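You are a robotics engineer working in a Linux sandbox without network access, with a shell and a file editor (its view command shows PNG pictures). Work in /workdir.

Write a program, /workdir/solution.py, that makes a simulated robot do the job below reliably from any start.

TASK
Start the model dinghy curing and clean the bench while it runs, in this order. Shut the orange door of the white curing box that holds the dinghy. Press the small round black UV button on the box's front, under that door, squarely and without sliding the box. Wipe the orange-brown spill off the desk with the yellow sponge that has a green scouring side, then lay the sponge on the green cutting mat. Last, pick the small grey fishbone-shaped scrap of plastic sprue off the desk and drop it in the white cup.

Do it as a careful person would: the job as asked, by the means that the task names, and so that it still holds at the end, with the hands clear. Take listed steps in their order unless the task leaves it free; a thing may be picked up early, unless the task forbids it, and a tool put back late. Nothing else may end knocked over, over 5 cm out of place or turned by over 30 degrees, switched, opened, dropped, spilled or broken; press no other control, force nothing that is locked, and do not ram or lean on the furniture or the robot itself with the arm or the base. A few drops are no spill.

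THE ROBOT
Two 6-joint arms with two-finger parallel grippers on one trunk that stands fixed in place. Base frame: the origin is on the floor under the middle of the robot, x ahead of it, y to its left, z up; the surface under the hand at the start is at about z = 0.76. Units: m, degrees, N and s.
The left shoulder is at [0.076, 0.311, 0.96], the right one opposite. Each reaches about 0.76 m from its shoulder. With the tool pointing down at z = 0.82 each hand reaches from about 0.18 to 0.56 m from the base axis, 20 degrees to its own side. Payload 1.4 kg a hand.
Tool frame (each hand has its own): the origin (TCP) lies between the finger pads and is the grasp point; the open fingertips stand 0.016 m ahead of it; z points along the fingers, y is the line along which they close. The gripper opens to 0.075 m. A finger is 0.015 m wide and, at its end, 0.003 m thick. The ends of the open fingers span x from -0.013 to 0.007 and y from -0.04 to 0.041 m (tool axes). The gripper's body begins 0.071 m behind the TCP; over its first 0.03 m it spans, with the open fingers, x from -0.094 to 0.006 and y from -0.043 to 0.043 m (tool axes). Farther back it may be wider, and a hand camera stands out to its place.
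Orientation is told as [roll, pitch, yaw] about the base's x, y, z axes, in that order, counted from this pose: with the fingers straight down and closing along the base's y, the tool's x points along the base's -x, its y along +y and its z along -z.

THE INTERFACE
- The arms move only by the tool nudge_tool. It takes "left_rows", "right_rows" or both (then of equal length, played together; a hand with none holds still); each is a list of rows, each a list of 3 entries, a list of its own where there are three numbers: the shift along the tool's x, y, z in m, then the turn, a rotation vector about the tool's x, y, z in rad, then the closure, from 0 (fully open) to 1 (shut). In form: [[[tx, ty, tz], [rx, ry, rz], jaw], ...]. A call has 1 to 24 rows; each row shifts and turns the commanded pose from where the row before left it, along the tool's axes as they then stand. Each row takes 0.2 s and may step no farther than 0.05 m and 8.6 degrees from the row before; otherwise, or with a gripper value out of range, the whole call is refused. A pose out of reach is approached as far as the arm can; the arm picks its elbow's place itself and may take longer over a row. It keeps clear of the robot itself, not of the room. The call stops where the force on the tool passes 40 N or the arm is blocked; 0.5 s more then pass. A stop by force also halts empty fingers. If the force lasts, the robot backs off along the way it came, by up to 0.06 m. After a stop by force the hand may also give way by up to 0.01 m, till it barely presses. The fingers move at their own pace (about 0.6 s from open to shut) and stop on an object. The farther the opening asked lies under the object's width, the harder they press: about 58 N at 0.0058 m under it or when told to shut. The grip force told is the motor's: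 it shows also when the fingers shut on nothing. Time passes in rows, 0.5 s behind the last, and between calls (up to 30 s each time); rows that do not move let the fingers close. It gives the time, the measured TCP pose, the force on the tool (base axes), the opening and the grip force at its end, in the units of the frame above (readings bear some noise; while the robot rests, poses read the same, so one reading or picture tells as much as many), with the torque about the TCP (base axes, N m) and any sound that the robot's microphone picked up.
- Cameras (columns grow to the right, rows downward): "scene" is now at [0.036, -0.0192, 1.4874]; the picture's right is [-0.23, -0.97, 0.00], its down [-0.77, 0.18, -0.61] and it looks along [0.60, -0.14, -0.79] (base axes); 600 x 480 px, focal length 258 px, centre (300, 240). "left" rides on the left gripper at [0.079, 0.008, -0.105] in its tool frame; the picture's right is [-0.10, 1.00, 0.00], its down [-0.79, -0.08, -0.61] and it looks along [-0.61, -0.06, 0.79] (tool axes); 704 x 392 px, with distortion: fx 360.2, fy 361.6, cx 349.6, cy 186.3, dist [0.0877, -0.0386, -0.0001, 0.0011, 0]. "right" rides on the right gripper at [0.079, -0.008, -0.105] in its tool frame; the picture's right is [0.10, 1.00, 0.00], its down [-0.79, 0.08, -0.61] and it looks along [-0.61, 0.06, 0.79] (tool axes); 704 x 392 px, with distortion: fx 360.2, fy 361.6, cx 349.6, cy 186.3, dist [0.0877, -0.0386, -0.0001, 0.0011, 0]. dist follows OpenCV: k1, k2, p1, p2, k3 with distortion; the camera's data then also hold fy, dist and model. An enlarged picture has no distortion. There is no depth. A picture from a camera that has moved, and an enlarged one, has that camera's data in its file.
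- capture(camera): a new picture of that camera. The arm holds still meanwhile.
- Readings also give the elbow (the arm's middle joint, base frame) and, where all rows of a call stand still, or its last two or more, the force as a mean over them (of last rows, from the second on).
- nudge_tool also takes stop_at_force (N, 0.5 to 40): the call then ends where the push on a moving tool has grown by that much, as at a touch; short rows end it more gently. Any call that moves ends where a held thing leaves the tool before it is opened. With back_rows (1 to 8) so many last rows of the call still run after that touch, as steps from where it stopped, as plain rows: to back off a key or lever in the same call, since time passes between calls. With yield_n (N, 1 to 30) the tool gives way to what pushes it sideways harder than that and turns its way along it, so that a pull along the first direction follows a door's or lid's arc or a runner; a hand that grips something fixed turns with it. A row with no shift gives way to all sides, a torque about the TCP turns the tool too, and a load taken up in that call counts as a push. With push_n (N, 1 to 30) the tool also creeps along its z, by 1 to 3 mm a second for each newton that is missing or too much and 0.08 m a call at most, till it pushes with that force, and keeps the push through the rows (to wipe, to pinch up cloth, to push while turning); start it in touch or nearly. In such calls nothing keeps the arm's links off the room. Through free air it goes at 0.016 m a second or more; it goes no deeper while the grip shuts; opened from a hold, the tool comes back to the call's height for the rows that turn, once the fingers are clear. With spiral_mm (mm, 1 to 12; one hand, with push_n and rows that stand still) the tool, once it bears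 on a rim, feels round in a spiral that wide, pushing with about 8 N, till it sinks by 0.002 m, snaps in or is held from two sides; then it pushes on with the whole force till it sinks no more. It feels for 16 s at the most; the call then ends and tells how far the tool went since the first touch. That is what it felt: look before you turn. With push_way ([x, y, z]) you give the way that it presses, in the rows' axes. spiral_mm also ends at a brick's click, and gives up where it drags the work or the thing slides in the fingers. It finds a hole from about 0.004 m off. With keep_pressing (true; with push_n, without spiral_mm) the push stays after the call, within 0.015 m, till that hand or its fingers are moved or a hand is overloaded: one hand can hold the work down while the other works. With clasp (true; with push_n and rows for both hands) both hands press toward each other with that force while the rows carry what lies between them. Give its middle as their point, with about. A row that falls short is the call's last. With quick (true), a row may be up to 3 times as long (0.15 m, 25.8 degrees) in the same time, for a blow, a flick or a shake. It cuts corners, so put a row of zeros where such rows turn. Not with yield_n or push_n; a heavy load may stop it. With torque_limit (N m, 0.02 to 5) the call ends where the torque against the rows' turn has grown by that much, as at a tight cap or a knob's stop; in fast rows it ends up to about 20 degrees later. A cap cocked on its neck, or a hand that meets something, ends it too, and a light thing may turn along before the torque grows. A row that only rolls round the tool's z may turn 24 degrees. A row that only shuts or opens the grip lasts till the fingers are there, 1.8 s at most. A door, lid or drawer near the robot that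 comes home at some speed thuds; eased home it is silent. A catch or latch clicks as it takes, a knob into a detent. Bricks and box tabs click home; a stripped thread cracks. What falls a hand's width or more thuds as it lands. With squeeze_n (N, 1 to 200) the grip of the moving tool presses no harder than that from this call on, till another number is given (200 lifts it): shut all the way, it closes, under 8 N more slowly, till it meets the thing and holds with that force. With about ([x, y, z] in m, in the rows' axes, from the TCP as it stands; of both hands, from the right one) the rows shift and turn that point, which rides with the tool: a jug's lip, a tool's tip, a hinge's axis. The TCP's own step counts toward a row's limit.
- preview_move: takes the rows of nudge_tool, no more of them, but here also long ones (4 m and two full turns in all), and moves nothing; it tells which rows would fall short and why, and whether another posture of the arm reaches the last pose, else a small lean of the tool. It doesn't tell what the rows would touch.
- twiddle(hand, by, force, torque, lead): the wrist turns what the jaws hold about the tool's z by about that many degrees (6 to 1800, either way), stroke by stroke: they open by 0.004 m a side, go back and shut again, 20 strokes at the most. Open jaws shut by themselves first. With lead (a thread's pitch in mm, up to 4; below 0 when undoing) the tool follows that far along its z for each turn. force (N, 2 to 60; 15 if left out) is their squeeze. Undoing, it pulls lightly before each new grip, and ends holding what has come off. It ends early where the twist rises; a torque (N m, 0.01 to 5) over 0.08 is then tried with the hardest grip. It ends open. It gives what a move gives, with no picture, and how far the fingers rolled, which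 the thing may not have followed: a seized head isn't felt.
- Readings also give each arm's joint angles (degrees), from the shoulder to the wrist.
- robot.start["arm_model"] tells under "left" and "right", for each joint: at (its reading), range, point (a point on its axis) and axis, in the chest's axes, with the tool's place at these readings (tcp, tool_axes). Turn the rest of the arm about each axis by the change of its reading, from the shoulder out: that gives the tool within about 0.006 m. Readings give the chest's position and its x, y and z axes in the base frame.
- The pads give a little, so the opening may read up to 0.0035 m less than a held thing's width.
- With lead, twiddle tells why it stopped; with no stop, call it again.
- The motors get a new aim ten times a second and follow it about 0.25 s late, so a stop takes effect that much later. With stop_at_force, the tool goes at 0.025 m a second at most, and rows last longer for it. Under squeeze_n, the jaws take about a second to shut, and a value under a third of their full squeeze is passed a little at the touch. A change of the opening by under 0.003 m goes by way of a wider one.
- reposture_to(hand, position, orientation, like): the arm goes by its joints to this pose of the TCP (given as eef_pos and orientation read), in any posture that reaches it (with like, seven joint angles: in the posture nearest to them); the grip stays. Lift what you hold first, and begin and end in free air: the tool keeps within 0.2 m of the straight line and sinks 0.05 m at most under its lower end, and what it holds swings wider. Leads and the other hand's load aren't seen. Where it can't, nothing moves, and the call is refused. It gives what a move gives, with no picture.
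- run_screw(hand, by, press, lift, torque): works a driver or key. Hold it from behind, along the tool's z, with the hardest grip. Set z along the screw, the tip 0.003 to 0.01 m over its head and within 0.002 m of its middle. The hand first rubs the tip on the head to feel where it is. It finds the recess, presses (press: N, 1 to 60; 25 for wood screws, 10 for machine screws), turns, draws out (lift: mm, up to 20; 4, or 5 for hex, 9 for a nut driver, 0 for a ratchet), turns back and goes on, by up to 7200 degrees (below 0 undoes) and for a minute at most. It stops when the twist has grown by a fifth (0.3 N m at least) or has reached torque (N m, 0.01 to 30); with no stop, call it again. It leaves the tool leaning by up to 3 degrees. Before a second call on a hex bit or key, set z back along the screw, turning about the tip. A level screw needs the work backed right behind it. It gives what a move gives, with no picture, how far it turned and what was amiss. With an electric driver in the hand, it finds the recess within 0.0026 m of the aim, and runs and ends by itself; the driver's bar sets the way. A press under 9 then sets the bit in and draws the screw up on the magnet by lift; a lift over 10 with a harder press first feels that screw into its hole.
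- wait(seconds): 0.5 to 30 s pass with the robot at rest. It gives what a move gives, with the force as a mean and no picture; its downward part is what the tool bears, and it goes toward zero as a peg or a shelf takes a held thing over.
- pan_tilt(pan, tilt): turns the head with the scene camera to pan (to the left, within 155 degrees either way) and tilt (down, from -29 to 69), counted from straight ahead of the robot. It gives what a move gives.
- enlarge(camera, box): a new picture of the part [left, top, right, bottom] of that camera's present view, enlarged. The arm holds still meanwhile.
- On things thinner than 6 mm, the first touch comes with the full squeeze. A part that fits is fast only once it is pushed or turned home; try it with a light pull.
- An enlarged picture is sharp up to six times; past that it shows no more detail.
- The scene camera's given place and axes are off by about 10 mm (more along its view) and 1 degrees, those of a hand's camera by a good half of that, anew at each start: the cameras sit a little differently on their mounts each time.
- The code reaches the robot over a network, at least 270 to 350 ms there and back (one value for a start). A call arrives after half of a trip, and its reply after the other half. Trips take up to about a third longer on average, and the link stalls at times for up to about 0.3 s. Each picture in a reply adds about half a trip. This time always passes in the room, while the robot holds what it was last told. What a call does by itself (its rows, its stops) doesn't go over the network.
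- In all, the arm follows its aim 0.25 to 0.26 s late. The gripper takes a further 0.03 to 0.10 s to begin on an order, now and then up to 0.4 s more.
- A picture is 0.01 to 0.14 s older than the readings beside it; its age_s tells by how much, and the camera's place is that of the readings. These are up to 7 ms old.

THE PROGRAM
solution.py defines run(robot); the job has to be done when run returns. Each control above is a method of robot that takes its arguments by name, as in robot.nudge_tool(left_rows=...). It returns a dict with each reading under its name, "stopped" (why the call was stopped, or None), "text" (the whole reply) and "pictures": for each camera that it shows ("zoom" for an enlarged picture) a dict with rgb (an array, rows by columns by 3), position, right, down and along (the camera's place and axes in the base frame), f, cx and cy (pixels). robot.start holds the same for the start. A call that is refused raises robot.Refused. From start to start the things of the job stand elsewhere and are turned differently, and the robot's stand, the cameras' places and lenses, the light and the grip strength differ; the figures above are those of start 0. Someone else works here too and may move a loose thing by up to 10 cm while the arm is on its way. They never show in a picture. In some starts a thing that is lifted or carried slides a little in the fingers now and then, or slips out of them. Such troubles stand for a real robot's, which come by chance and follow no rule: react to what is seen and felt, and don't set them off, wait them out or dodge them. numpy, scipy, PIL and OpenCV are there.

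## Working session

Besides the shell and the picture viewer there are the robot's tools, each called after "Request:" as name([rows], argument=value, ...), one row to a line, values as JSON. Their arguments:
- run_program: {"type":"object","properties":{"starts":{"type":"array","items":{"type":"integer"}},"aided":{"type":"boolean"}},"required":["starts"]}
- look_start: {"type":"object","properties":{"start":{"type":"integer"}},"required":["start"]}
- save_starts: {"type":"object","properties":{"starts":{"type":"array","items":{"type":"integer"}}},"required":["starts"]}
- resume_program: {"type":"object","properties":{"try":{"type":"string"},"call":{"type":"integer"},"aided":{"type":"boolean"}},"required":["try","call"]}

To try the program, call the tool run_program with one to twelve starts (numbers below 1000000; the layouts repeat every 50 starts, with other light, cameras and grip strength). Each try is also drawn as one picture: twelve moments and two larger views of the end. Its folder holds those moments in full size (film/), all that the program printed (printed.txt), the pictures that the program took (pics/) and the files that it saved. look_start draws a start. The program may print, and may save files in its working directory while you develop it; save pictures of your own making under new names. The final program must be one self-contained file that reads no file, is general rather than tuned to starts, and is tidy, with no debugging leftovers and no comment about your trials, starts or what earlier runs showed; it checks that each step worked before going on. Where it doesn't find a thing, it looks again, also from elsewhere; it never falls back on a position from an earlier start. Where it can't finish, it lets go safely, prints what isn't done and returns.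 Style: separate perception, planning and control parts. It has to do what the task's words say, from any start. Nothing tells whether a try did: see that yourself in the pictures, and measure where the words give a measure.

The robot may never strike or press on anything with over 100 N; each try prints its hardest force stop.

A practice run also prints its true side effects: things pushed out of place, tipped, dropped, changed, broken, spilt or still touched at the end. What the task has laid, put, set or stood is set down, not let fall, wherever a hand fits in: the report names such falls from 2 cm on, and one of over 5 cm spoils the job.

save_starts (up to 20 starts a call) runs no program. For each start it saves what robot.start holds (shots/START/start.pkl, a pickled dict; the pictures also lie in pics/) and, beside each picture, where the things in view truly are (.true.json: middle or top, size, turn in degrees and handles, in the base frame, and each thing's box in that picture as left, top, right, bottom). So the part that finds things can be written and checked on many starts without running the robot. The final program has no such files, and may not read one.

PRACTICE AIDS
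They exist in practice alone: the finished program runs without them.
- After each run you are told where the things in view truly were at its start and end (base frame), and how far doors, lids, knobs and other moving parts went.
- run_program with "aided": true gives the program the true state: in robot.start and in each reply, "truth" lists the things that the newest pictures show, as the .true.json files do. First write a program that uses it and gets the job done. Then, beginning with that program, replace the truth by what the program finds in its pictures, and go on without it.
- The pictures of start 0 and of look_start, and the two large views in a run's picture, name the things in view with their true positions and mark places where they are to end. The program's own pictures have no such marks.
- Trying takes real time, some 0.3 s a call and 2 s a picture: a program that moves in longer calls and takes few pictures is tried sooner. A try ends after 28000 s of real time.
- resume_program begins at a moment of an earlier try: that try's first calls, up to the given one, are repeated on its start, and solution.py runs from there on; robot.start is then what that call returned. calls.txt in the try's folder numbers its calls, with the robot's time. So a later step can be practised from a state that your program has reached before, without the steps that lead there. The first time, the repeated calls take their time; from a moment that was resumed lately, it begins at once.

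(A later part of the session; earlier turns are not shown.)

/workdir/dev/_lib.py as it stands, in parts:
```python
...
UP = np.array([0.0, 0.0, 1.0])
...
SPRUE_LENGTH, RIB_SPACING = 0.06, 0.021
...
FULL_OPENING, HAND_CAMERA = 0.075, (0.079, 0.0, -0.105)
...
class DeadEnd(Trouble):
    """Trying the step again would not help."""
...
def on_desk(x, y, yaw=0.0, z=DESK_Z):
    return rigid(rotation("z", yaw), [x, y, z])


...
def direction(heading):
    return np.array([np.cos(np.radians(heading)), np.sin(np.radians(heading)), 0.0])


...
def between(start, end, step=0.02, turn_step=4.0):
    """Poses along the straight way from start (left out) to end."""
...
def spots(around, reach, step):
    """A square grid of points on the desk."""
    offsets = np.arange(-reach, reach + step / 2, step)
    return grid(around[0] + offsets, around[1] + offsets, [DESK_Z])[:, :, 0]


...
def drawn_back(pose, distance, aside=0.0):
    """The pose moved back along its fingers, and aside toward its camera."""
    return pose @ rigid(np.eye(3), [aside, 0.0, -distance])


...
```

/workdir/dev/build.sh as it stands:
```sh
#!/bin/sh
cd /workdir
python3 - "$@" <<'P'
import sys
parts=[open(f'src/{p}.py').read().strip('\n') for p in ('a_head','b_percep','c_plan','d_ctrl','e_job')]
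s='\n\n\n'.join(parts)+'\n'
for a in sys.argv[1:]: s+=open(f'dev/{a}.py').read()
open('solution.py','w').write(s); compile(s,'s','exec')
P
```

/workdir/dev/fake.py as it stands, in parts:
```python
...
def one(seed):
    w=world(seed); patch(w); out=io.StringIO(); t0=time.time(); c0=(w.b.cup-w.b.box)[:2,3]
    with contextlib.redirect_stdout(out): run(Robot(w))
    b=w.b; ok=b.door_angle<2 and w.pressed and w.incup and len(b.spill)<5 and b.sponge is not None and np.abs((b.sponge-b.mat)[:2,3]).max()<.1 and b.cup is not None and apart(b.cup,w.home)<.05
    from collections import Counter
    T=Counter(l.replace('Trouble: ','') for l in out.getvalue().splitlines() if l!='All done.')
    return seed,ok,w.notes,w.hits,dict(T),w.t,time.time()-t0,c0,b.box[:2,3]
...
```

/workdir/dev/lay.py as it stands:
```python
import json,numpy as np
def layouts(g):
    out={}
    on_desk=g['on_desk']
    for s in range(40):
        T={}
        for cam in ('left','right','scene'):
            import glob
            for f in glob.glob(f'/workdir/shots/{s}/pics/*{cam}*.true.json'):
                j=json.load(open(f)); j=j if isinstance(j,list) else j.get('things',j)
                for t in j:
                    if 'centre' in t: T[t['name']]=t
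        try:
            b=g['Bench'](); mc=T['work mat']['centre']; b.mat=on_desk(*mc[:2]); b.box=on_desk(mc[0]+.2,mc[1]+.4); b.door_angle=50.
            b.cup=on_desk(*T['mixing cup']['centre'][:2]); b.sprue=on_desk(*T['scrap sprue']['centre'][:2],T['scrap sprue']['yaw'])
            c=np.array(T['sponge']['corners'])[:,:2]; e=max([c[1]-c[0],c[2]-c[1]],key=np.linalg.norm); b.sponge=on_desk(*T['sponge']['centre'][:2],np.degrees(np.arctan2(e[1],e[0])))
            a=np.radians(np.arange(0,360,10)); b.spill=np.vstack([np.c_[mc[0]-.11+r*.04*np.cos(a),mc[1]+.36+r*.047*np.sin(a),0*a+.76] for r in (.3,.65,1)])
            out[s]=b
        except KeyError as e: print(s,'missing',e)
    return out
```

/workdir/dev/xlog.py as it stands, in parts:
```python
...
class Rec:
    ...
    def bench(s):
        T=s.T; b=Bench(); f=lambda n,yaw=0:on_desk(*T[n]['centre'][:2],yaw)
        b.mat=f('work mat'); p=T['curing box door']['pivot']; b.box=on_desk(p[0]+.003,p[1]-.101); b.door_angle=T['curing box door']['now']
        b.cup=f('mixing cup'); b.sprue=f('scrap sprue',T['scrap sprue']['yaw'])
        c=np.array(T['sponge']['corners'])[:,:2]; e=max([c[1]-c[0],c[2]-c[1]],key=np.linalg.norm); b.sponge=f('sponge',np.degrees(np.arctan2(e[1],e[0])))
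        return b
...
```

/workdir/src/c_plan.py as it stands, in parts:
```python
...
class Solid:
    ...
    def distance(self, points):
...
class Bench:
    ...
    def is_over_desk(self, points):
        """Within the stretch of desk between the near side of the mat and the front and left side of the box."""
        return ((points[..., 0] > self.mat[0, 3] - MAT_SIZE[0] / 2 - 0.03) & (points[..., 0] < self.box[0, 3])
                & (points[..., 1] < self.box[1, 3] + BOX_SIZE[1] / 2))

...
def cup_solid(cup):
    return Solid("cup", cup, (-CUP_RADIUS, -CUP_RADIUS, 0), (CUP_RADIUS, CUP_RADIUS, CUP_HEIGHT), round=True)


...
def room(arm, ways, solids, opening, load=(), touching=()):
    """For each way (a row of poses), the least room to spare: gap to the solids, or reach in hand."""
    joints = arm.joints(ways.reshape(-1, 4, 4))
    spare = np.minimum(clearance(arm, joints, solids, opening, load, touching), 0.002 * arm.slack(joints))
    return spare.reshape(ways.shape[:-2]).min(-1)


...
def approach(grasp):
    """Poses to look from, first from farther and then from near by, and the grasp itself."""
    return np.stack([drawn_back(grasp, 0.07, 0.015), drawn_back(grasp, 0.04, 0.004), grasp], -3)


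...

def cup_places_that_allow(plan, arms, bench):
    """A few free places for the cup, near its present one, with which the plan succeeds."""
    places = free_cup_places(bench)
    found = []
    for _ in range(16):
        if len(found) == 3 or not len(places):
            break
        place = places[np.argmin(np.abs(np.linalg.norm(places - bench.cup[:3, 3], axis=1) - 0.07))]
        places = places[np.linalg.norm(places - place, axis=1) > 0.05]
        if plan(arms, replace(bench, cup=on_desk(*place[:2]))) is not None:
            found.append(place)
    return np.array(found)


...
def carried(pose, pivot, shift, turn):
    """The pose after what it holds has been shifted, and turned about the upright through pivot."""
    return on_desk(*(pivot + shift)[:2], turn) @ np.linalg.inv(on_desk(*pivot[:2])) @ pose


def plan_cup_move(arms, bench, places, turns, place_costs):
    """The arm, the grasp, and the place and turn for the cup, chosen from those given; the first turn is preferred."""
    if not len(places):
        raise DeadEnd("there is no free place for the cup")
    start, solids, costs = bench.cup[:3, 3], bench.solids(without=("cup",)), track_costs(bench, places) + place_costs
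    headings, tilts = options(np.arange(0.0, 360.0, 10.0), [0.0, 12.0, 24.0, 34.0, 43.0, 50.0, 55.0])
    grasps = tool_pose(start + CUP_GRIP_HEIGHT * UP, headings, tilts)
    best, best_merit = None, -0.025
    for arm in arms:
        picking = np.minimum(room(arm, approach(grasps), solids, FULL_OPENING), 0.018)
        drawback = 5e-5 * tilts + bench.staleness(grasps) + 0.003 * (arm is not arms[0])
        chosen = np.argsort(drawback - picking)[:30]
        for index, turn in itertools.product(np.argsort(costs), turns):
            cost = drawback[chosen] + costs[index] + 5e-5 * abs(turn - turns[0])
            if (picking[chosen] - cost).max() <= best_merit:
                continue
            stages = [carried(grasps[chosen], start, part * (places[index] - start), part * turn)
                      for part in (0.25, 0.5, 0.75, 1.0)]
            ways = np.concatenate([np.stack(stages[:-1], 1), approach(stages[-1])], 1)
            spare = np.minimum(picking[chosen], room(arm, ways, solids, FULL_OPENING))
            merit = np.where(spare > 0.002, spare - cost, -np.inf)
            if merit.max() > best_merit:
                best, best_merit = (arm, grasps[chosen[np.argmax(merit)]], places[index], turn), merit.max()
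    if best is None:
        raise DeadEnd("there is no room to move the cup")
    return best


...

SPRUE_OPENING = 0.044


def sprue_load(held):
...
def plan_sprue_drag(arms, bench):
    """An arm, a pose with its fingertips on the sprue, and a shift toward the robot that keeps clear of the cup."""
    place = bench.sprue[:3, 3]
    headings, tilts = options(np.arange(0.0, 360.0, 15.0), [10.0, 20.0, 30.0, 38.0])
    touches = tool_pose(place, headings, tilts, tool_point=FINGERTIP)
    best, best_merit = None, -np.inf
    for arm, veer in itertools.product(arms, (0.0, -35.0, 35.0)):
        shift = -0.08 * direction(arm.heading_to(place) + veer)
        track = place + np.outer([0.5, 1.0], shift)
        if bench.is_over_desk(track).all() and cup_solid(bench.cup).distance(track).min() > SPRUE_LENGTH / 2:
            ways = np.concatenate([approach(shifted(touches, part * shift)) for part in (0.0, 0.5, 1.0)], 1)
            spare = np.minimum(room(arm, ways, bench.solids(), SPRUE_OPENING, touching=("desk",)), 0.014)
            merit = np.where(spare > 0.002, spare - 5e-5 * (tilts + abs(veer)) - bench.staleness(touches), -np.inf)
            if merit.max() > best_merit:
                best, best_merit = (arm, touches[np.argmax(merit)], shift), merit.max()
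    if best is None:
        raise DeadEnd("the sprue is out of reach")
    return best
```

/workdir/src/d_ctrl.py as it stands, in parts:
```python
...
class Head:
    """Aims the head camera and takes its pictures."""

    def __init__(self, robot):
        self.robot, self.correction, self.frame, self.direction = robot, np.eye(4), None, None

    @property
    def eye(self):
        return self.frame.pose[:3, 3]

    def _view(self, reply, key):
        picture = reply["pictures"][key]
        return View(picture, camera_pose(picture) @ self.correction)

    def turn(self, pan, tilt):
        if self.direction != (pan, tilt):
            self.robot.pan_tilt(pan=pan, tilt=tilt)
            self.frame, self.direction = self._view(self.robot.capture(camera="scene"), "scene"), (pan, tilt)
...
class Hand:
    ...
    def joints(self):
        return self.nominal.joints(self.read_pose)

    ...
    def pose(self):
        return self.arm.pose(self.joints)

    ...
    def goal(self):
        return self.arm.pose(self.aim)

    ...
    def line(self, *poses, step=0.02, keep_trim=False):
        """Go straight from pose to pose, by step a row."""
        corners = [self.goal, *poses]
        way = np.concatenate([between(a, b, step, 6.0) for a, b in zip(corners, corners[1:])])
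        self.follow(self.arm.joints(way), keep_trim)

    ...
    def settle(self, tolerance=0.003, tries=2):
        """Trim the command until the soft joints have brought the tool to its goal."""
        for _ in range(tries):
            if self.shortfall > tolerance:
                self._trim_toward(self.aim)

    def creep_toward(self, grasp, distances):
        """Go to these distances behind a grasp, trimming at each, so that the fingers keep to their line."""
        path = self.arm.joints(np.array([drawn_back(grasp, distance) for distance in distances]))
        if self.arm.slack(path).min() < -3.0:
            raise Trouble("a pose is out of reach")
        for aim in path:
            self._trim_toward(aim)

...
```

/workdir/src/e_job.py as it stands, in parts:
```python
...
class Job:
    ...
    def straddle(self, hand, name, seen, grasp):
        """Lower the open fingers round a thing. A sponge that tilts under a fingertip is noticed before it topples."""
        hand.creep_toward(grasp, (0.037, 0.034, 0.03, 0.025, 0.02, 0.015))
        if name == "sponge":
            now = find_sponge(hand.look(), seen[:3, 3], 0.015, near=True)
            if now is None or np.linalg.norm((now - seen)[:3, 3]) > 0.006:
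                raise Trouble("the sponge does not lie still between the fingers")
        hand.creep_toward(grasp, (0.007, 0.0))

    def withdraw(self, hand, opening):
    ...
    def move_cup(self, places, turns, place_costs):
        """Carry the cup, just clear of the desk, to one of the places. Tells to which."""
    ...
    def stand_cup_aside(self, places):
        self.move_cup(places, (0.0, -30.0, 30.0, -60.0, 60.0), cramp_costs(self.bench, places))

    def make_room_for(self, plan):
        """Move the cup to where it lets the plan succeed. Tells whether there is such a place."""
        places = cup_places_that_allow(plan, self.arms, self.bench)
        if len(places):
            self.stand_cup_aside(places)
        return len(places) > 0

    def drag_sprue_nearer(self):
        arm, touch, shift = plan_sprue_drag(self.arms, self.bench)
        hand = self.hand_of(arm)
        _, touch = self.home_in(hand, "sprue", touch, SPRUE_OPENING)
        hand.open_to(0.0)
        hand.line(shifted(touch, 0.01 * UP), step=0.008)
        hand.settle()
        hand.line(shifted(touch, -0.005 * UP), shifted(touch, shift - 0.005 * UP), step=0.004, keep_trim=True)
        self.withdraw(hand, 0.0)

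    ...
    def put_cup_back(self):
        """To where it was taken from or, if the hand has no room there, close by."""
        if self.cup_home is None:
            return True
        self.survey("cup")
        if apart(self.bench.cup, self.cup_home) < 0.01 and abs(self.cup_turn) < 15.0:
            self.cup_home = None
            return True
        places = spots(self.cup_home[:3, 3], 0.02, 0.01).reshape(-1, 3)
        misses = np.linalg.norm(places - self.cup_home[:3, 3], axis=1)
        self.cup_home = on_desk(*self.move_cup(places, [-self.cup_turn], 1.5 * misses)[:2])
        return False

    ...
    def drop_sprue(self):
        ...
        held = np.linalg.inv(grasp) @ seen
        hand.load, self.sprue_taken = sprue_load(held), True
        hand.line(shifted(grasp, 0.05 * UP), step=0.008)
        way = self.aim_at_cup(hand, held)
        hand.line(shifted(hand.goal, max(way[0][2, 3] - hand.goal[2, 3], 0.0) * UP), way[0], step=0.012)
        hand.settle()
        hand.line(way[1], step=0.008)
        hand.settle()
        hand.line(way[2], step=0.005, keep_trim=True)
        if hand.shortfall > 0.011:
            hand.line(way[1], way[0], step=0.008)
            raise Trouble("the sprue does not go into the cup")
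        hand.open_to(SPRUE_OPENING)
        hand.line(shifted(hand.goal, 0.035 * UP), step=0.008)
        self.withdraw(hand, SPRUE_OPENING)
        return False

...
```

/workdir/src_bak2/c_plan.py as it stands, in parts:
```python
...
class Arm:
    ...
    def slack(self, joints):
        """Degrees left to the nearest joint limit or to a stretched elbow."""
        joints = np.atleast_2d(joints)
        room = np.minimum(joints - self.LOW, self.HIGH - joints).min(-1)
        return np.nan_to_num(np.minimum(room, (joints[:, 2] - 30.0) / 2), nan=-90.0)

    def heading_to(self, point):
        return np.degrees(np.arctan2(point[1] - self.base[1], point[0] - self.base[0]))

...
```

```bash
cd /workdir && python3 - <<'P'
p='src/d_ctrl.py'; s=open(p).read()
old='''    def creep_toward(self, grasp, distances):
        """Go to these distances behind a grasp, trimming at each, so that the fingers keep to their line."""
        path = self.arm.joints(np.array([drawn_back(grasp, distance) for distance in distances]))
'''
new='''    def creep(self, poses):
        """Go through closely spaced poses, trimming at each, so that the fingers keep to their line."""
        path = self.arm.joints(np.array(poses))
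'''
assert s.count(old)==1; s=s.replace(old,new)
old='''    @property
    def shortfall(self):
        return np.linalg.norm(self.pose[:3, 3] - self.goal[:3, 3])
'''
new='''    @property
    def error(self):
        return self.pose[:3, 3] - self.goal[:3, 3]
'''
assert s.count(old)==1; s=s.replace(old,new)
s=s.replace("if self.shortfall > tolerance:","if np.linalg.norm(self.error) > tolerance:")
open(p,'w').write(s)
p='src/e_job.py'; s=open(p).read()
old='''        hand.creep_toward(grasp, (0.037, 0.034, 0.03, 0.025, 0.02, 0.015))
'''
new='''        hand.creep([drawn_back(grasp, distance) for distance in (0.037, 0.034, 0.03, 0.025, 0.02, 0.015)])
'''
assert s.count(old)==1; s=s.replace(old,new)
old='''        hand.creep_toward(grasp, (0.007, 0.0))
'''
new='''        hand.creep([drawn_back(grasp, 0.007), grasp])
'''
assert s.count(old)==1; s=s.replace(old,new)
old='''        hand.line(way[2], step=0.005, keep_trim=True)
        if hand.shortfall > 0.011:
'''
new='''        hand.creep(between(way[1], way[2], 0.008))
        if hand.error @ UP > 0.011:
'''
assert s.count(old)==1; s=s.replace(old,new)
open(p,'w').write(s)
P
grep -n "shortfall\|creep_toward" src/*.py dev/harness.py dev/full.py dev/fake.py; dev/build.sh harness full; export OMP_NUM_THREADS=1 OPENBLAS_NUM_THREADS=1; timeout 400 python3 dev/fake.py 'range(1000,1060)' 1 0.01 | cut -c1-250
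```

```text
1000 ok box [0.7  0.12] cup [-87. -83.] ['moved:sponge[-275 -199]>[-212 -205]', 'slip:cup'] {'cup': -20} {'the right hand has lost what it held': 1}
1018 FAIL box [0.65 0.22] cup [ -81. -113.] ['moved:sprue[-145   75]>[-201   62]'] {} {'there is no room to move the cup': 2, 'Not done: put the cup back': 1}
1019 ok box [0.65 0.17] cup [-177. -214.] ['moved:cup[-177 -214]>[-163 -121]'] {'cup': -9} {}
1021 FAIL box [0.7  0.17] cup [ -59. -117.] ['moved:sprue[-271   38]>[-297  103]', 'slip:sprue'] {} {'the left hand has lost what it held': 1, 'the sprue is out of reach': 1, 'Not done: drop the sprue in the cup': 1}
1023 ok box [0.65 0.22] cup [-198. -118.] ['moved:cup[-198 -118]>[-144 -158]', 'slip:cup'] {'cup': -21} {'the cup is not where it was': 1, 'the left hand has lost what it held': 1}
1031 ok box [0.65 0.17] cup [ -88. -115.] ['moved:sprue[-286   89]>[-335   43]', 'slip:cup', 'slip:sprue'] {'cup': -21} {'the left hand has lost what it held': 2}
1049 ok box [0.65 0.17] cup [ -55. -241.] [] {} {'there is no way to carry the sponge': 1}
1056 ok box [0.65 0.12] cup [-94. -91.] ['moved:cup[-94 -91]>[-183  -98]'] {} {'the cup is not where it was': 1, 'there is no way to carry the sponge': 1}
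1058 FAIL box [0.65 0.22] cup [-52. -84.] ['moved:cup[-52 -84]>[-64  -8]', 'wide', 'slip:sponge', 'slip:sprue'] {} {'the cup is not where it was': 1, 'there is no room to move the cup': 2, 'the left hand has lost what it held': 2, 'Not done: put the 
1059 FAIL box [0.65 0.17] cup [-50. -78.] ['moved:cup[-50 -78]>[-41   2]', 'wide', 'slip:sponge'] {} {'the cup is not where it was': 1, 'there is no room to move the cup': 2, 'the left hand has lost what it held': 1, 'Not done: put the cup back': 1}
56 of 60 time [264. 396.] cpu [ 2. 11.]
```

```bash
cd /workdir && cat > dev/r42.py <<'P'
import sys; sys.path.insert(0,'/workdir/dev')
import fake; from fake import *
fake.SLIP=float(sys.argv[2]); np.set_printoptions(precision=3,suppress=True,linewidth=200)
_p=M.plan_cup_move
def p(arms,bench,places,turns,pc):
    rel=lambda X: None if X is None else ((X-bench.box)[:2,3]*1e3).round()
    print('  plan cup',rel(bench.cup),'sponge',rel(bench.sponge),'door',round(bench.door_angle),'n',len(places),'mean',((places.mean(0)-bench.box[:3,3])[:2]*1e3).round() if len(places) else None,np.round(turns),end=' ',file=sys.stderr)
    try: r=_p(arms,bench,places,turns,pc)
    except Exception as e: print('->',e,file=sys.stderr); raise
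    print('->',r[0].side,((r[2]-bench.box[:3,3])[:2]*1e3).round(),r[3],file=sys.stderr); return r
M.plan_cup_move=p
for seed in eval(sys.argv[1]): print(one(seed)[:5],file=sys.stderr)
P
export OMP_NUM_THREADS=1 OPENBLAS_NUM_THREADS=1; python3 dev/r42.py '[1018,1021,1058,1059]' 0.01 2>&1 | cut -c1-260
```

```text
  plan cup [ -82. -113.] sponge [-355. -190.] door 50 n 75 mean [ -80. -211.] [  0. -30.  30. -60.  60.] -> 1 [-217. -203.] 0.0
  plan cup [-216. -203.] sponge [-354. -190.] door 0 n 25 mean [ -82. -113.] [-0.] -> there is no room to move the cup
  plan cup [-216. -203.] sponge [-199. -401.] door 0 n 25 mean [ -82. -113.] [-0.] -> there is no room to move the cup
(1018, np.False_, ['moved:sprue[-145   75]>[-201   62]'], {}, {'there is no room to move the cup': 2, 'Not done: put the cup back': 1})
  plan cup [ -59. -118.] sponge [-170. -139.] door 50 n 63 mean [ -97. -234.] [  0. -30.  30. -60.  60.] -> -1 [ -74. -208.] 0.0
  plan cup [ -74. -207.] sponge [-170. -138.] door 0 n 25 mean [ -59. -118.] [0.] -> -1 [ -59. -118.] 2.3231384916518582e-14
(1021, False, ['moved:sprue[-271   38]>[-297  103]', 'slip:sprue'], {}, {'the left hand has lost what it held': 1, 'the sprue is out of reach': 1, 'Not done: drop the sprue in the cup': 1})
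  plan cup [-52. -83.] sponge [-371. -189.] door 50 n 68 mean [ -91. -204.] [  0. -30.  30. -60.  60.] -> 1 [-217. -203.] 0.0
  plan cup [-63.  -8.] sponge [-370. -188.] door 50 n 50 mean [-111. -168.] [  0. -30.  30. -60.  60.] -> there is no room to move the cup
  plan cup [-63.  -7.] sponge [-370. -188.] door 92 n 47 mean [-112. -170.] [  0. -30.  30. -60.  60.] -> 1 [-258.   23.] 0.0
  plan cup [-258.   22.] sponge [-370. -188.] door 0 n 25 mean [-63.  -7.] [-0.] -> there is no room to move the cup
  plan cup [-259.   22.] sponge [-370. -189.] door 0 n 3 mean [-184.   22.] [  0. -30.  30. -60.  60.] -> 1 [-199.   -8.] 0.0
  plan cup [-199.   -8.] sponge [-240. -318.] door 0 n 25 mean [-63.  -7.] [-0.] -> there is no room to move the cup
(1058, np.False_, ['moved:cup[-52 -84]>[-64  -8]', 'wide', 'slip:sponge', 'slip:sprue'], {}, {'the cup is not where it was': 1, 'there is no room to move the cup': 2, 'the left hand has lost what it held': 2, 'Not done: put the cup back': 1})
  plan cup [-50. -78.] sponge [-239. -185.] door 50 n 58 mean [ -68. -194.] [  0. -30.  30. -60.  60.] -> 1 [ -80. -213.] -30.0
  plan cup [-41.   1.] sponge [-239. -185.] door 50 n 28 mean [ -67. -168.] [  0. -30.  30. -60.  60.] -> there is no room to move the cup
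  plan cup [-42.   1.] sponge [-239. -185.] door 92 n 28 mean [ -68. -168.] [  0. -30.  30. -60.  60.] -> 1 [-252.   31.] 30.0
  plan cup [-251.   32.] sponge [-239. -185.] door 0 n 25 mean [-42.   1.] [-30.] -> there is no room to move the cup
  plan cup [-250.   31.] sponge [-238. -185.] door 0 n 3 mean [-155.  -24.] [  0. -30.  30. -60.  60.] -> 1 [-190.  -74.] 0.0
  plan cup [-191.  -74.] sponge [-200. -401.] door 0 n 25 mean [-42.   1.] [-30.] -> there is no room to move the cup
(1059, np.False_, ['moved:cup[-50 -78]>[-41   2]', 'wide', 'slip:sponge'], {}, {'the cup is not where it was': 1, 'there is no room to move the cup': 2, 'the left hand has lost what it held': 1, 'Not done: put the cup back': 1})
```

```bash
cd /workdir && python3 - <<'P'
p='src/c_plan.py'; s=open(p).read()
old=s[s.index("        chosen = np.argsort(drawback - picking)[:30]\n"):s.index("    if best is None:\n        raise DeadEnd(\"there is no room to move the cup\")")]
new='''        for index, turn in itertools.product(np.argsort(costs), turns):
            cost, shift = drawback + costs[index] + 5e-5 * abs(turn - turns[0]), places[index] - start
            hopeful = (picking > 0.002) & (picking - cost > best_merit)
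            if hopeful.any():
                hopeful &= arm.slack(arm.joints(carried(grasps, start, shift, turn))) > 1.0
            if not hopeful.any():
                continue
            stages = [carried(grasps[hopeful], start, part * shift, part * turn) for part in (0.25, 0.5, 0.75, 1.0)]
            ways = np.concatenate([np.stack(stages[:-1], 1), approach(stages[-1])], 1)
            spare = np.minimum(picking[hopeful], room(arm, ways, solids, FULL_OPENING))
            merit = np.where(spare > 0.002, spare - cost[hopeful], -np.inf)
            if merit.max() > best_merit:
                best, best_merit = (arm, grasps[hopeful][np.argmax(merit)], places[index], turn), merit.max()
'''
open(p,'w').write(s.replace(old,new))
P
export OMP_NUM_THREADS=1 OPENBLAS_NUM_THREADS=1; python3 dev/r42.py '[1018,1058,1059]' 0.01 2>&1 | cut -c1-260; time timeout 520 python3 dev/fake.py 'range(1000,1200)' 1 0.0 | cut -c1-250
```

```text
  plan cup [ -82. -113.] sponge [-355. -190.] door 50 n 75 mean [ -80. -211.] [  0. -30.  30. -60.  60.] -> 1 [-217. -203.] 0.0
  plan cup [-216. -203.] sponge [-354. -190.] door 0 n 25 mean [ -82. -113.] [-0.] -> 1 [ -82. -113.] -1.88016282577071e-14
(1018, np.True_, ['moved:sprue[-145   75]>[-201   62]'], {}, {})
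  plan cup [-52. -83.] sponge [-371. -189.] door 50 n 68 mean [ -91. -204.] [  0. -30.  30. -60.  60.] -> 1 [-217. -203.] 0.0
  plan cup [-63.  -8.] sponge [-370. -188.] door 50 n 50 mean [-111. -168.] [  0. -30.  30. -60.  60.] -> there is no room to move the cup
  plan cup [-63.  -7.] sponge [-370. -188.] door 92 n 47 mean [-112. -170.] [  0. -30.  30. -60.  60.] -> 1 [-258.   23.] 0.0
  plan cup [-258.   22.] sponge [-370. -188.] door 0 n 25 mean [-63.  -7.] [-0.] -> 1 [-63.  -7.] -1.9421553122327615e-14
(1058, np.True_, ['moved:cup[-52 -84]>[-64  -8]', 'wide', 'slip:sponge'], {}, {'the cup is not where it was': 1, 'the left hand has lost what it held': 1})
  plan cup [-50. -78.] sponge [-239. -185.] door 50 n 58 mean [ -68. -194.] [  0. -30.  30. -60.  60.] -> 1 [ -80. -213.] -30.0
  plan cup [-41.   1.] sponge [-239. -185.] door 50 n 28 mean [ -67. -168.] [  0. -30.  30. -60.  60.] -> there is no room to move the cup
  plan cup [-42.   1.] sponge [-239. -185.] door 92 n 28 mean [ -68. -168.] [  0. -30.  30. -60.  60.] -> 1 [-252.   31.] 30.0
  plan cup [-251.   32.] sponge [-239. -185.] door 0 n 25 mean [-42.   1.] [-30.] -> 1 [-42.   1.] -29.999999999999996
(1059, np.True_, ['moved:cup[-50 -78]>[-41   2]', 'wide', 'slip:sponge'], {}, {'the cup is not where it was': 1, 'the left hand has lost what it held': 1})
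1019 ok box [0.65 0.17] cup [-177. -214.] ['moved:cup[-177 -214]>[-163 -121]'] {'cup': -9} {}
1049 ok box [0.65 0.17] cup [ -55. -241.] [] {} {'there is no way to carry the sponge': 1}
1056 ok box [0.65 0.12] cup [-94. -91.] ['moved:cup[-94 -91]>[-183  -98]'] {} {'the cup is not where it was': 1, 'there is no way to carry the sponge': 1}
1062 ok box [0.6  0.17] cup [-130. -101.] ['moved:cup[-130 -101]>[-201  -93]'] {'cup': -5} {'the cup is not where it was': 1}
1084 FAIL box [0.65 0.17] cup [-78. -97.] ['moved:cup[-78 -97]>[-46 -43]'] {} {'the cup is not where it was': 1, 'there is no room to move the cup': 2, 'Not done: put the cup back': 1}
199 of 200 time [258. 357.] cpu [2. 7.]
real	3m8.792s
user	6m9.825s
sys	0m1.833s
```

```bash
cd /workdir && python3 - <<'P'
p='src/e_job.py'; s=open(p).read()
old='''        places = spots(self.cup_home[:3, 3], 0.02, 0.01).reshape(-1, 3)
        misses = np.linalg.norm(places - self.cup_home[:3, 3], axis=1)
        self.cup_home = on_desk(*self.move_cup(places, [-self.cup_turn], 1.5 * misses)[:2])
'''
new='''        places, costs = places_round(self.cup_home)
        self.cup_home = on_desk(*self.move_cup(places, [-self.cup_turn], costs)[:2])
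'''
assert s.count(old)==1; open(p,'w').write(s.replace(old,new))
p='src/c_plan.py'; s=open(p).read()
old='''def cup_places_that_allow('''
new='''def places_round(home):
    """Places that pass for the cup's own, and their costs, which rise steeply with the first step away from it."""
    places = spots(home[:3, 3], 0.03, 0.01).reshape(-1, 3)
    misses = np.linalg.norm(places - home[:3, 3], axis=1)
    return places[misses < 0.035], 0.14 * np.sqrt(misses[misses < 0.035])


def cup_places_that_allow('''
assert s.count(old)==1; open(p,'w').write(s.replace(old,new))
P
export OMP_NUM_THREADS=1 OPENBLAS_NUM_THREADS=1; python3 dev/r42.py '[1084]' 0.0 2>&1 | cut -c1-260; time timeout 560 python3 dev/fake.py 'range(1200,1400)' 1 0.01 | grep -E "FAIL|FALL| of " | cut -c1-330
```

```text
  plan cup [-79. -97.] sponge [-293. -135.] door 50 n 65 mean [ -65. -209.] [  0. -30.  30. -60.  60.] -> 1 [-199. -217.] 0.0
  plan cup [-47. -43.] sponge [-292. -134.] door 50 n 46 mean [ -59. -187.] [  0. -30.  30. -60.  60.] -> 1 [ -77. -208.] -30.0
  plan cup [ -77. -208.] sponge [-293. -135.] door 0 n 37 mean [-47. -43.] [30.] -> 1 [-77. -43.] 30.00000000000006
(1084, np.True_, ['moved:cup[-78 -97]>[-46 -43]'], {}, {'the cup is not where it was': 1})
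200 of 200 time [268. 408.] cpu [2. 9.]
real	3m38.416s
user	7m8.755s
sys	0m1.831s
```

```bash
cd /workdir && export OMP_NUM_THREADS=1 OPENBLAS_NUM_THREADS=1; timeout 280 python3 dev/fake.py 'range(1400,1560)' 2 0.005 | grep -E "FAIL|FALL| of " | cut -c1-330;  timeout 290 python3 dev/fake.py 'range(120,320)' 1 0.01 | grep -E "FAIL|FALL| of " | cut -c1-330
```

```text
1473 FAIL box [0.7  0.22] cup [ -76. -149.] ['moved:cup[ -76 -209]>[  -6 -145]', 'slip:sponge'] {} {'the cup is not where it was': 1, 'there is no room to move the cup': 2, 'the left hand has lost what it held': 1, 'Not done: put the cup back': 1}
1513 FAIL box [0.7  0.22] cup [ -52. -100.] ['moved:cup[ -52 -159]>[   8 -191]', 'slip:sponge', 'slip:sponge'] {} {'the cup is not where it was': 1, 'there is no room to move the cup': 2, 'the left hand has lost what it held': 2, 'Not done: put the cup back': 1}
1556 FAIL box [0.7  0.17] cup [ -68. -159.] ['moved:cup[ -68 -204]>[  11 -167]'] {} {'the cup is not where it was': 1, 'there is no room to move the cup': 2, 'Not done: put the cup back': 1}
157 of 160 time [276. 423.] cpu [2. 3.]
280 FAIL box [0.7  0.12] cup [ -67. -157.] ['moved:cup[ -67 -157]>[  17 -147]'] {} {'the cup is not where it was': 1, 'there is no room to move the cup': 1, 'Not done: drop the sprue in the cup': 1}
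199 of 200 time [265. 396.] cpu [2. 7.]
```

```bash
cd /workdir && python3 - <<'P'
p='src/c_plan.py'; s=open(p).read()
old='''    """An arm, a pose with its fingertips on the sprue, and a shift toward the robot that keeps clear of the cup."""
    place = bench.sprue[:3, 3]
'''
new='''    """An arm, a pose with its fingertips on the sprue, and a shift past the cup toward where both arms reach."""
    place = bench.sprue[:3, 3]
    inward = np.degrees(np.arctan2(-place[1], SHARED_REACH - place[0]))
'''
assert s.count(old)==1; s=s.replace(old,new)
old="shift = -0.08 * direction(arm.heading_to(place) + veer)"
assert s.count(old)==1; s=s.replace(old,"shift = 0.08 * direction(inward + veer)")
s=s.replace("for arm, veer in itertools.product(arms, (0.0, -35.0, 35.0)):","for arm, veer in itertools.product(arms, (0.0, -35.0, 35.0, -65.0, 65.0)):")
s=s.replace("SPRUE_OPENING = 0.044\n","SPRUE_OPENING = 0.044\nSHARED_REACH = 0.3  # So far straight ahead of the robot, both hands reach the desk with ease.\n")
old="        if bench.is_over_desk(track).all() and cup_solid(bench.cup).distance(track).min() > SPRUE_LENGTH / 2:\n"
assert s.count(old)==1
open(p,'w').write(s)
p='src/e_job.py'; s=open(p).read()
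old=s[s.index("    def make_room_for(self, plan):"):s.index("    def drag_sprue_nearer(self):")]
new='''    def make_room_for(self, plan):
        """Move the cup to where it lets the plan succeed. Tells whether that can be done."""
        try:
            self.stand_cup_aside(cup_places_that_allow(plan, self.arms, self.bench))
        except DeadEnd:
            return False
        return True

'''
s=s.replace(old,new); open(p,'w').write(s)
p='src/c_plan.py'; s=open(p).read()
s=s.replace("    return np.array(found)\n","    return np.reshape(found, (-1, 3))\n"); open(p,'w').write(s)
P
cat >> dev/r42.py <<'P'
P
sed -i 's/^for seed in eval/_d=M.plan_sprue_drag\ndef d(arms,bench):\n    print("  drag",bench.sprue[:2,3],"cup",bench.cup[:2,3],"box",bench.box[:2,3],end=" ",file=sys.stderr); r=_d(arms,bench); print(r[0].side,r[2],file=sys.stderr); return r\nM.plan_sprue_drag=d\nfor seed in eval/' dev/r42.py
export OMP_NUM_THREADS=1 OPENBLAS_NUM_THREADS=1; python3 dev/r42.py '[280,1021]' 0.01 2>&1 | cut -c1-260
```

```text
  plan cup [ -67. -157.] sponge [-188. -168.] door 50 n 86 mean [ -78. -237.] [  0. -30.  30. -60.  60.] -> -1 [ -82. -217.] 0.0
  plan cup [  18. -147.] sponge [-239. -319.] door 0 n 3 mean [ -47. -187.] [  0. -30.  30. -60.  60.] -> there is no room to move the cup
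  drag [0.51  0.146] cup [ 0.718 -0.027] box [0.7  0.12] 1 [-0.066 -0.046  0.   ]
  plan cup [  18. -147.] sponge [-240. -320.] door 0 n 3 mean [ -37. -172.] [  0. -30.  30. -60.  60.] -> there is no room to move the cup
  drag [0.446 0.1  ] cup [ 0.718 -0.027] box [0.7  0.12] 1 [-0.066 -0.045  0.   ]
(280, np.True_, ['moved:cup[ -67 -157]>[  17 -147]', 'drag'], {}, {'the cup is not where it was': 1})
  plan cup [ -59. -118.] sponge [-170. -139.] door 50 n 63 mean [ -97. -234.] [  0. -30.  30. -60.  60.] -> -1 [ -74. -208.] 0.0
  plan cup [ -74. -207.] sponge [-170. -138.] door 0 n 37 mean [ -59. -118.] [0.] -> -1 [ -59. -118.] 2.3231384916518582e-14
  plan cup [ -58. -119.] sponge [-239. -323.] door 0 n 0 mean None [  0. -30.  30. -60.  60.] -> there is no free place for the cup
  drag [0.619 0.055] cup [0.642 0.051] box [0.7  0.17] (1021, False, ['moved:sprue[-271   38]>[-297  103]', 'slip:sprue'], {}, {'the left hand has lost what it held': 1, 'the sprue is out of reach': 1, 'Not done: drop the sprue in the cup': 1})
```

```bash
cd /workdir && dev/build.sh harness full && awk 'length>120{print FILENAME": "FNR}' src/*.py
```

```text
(no output)
```

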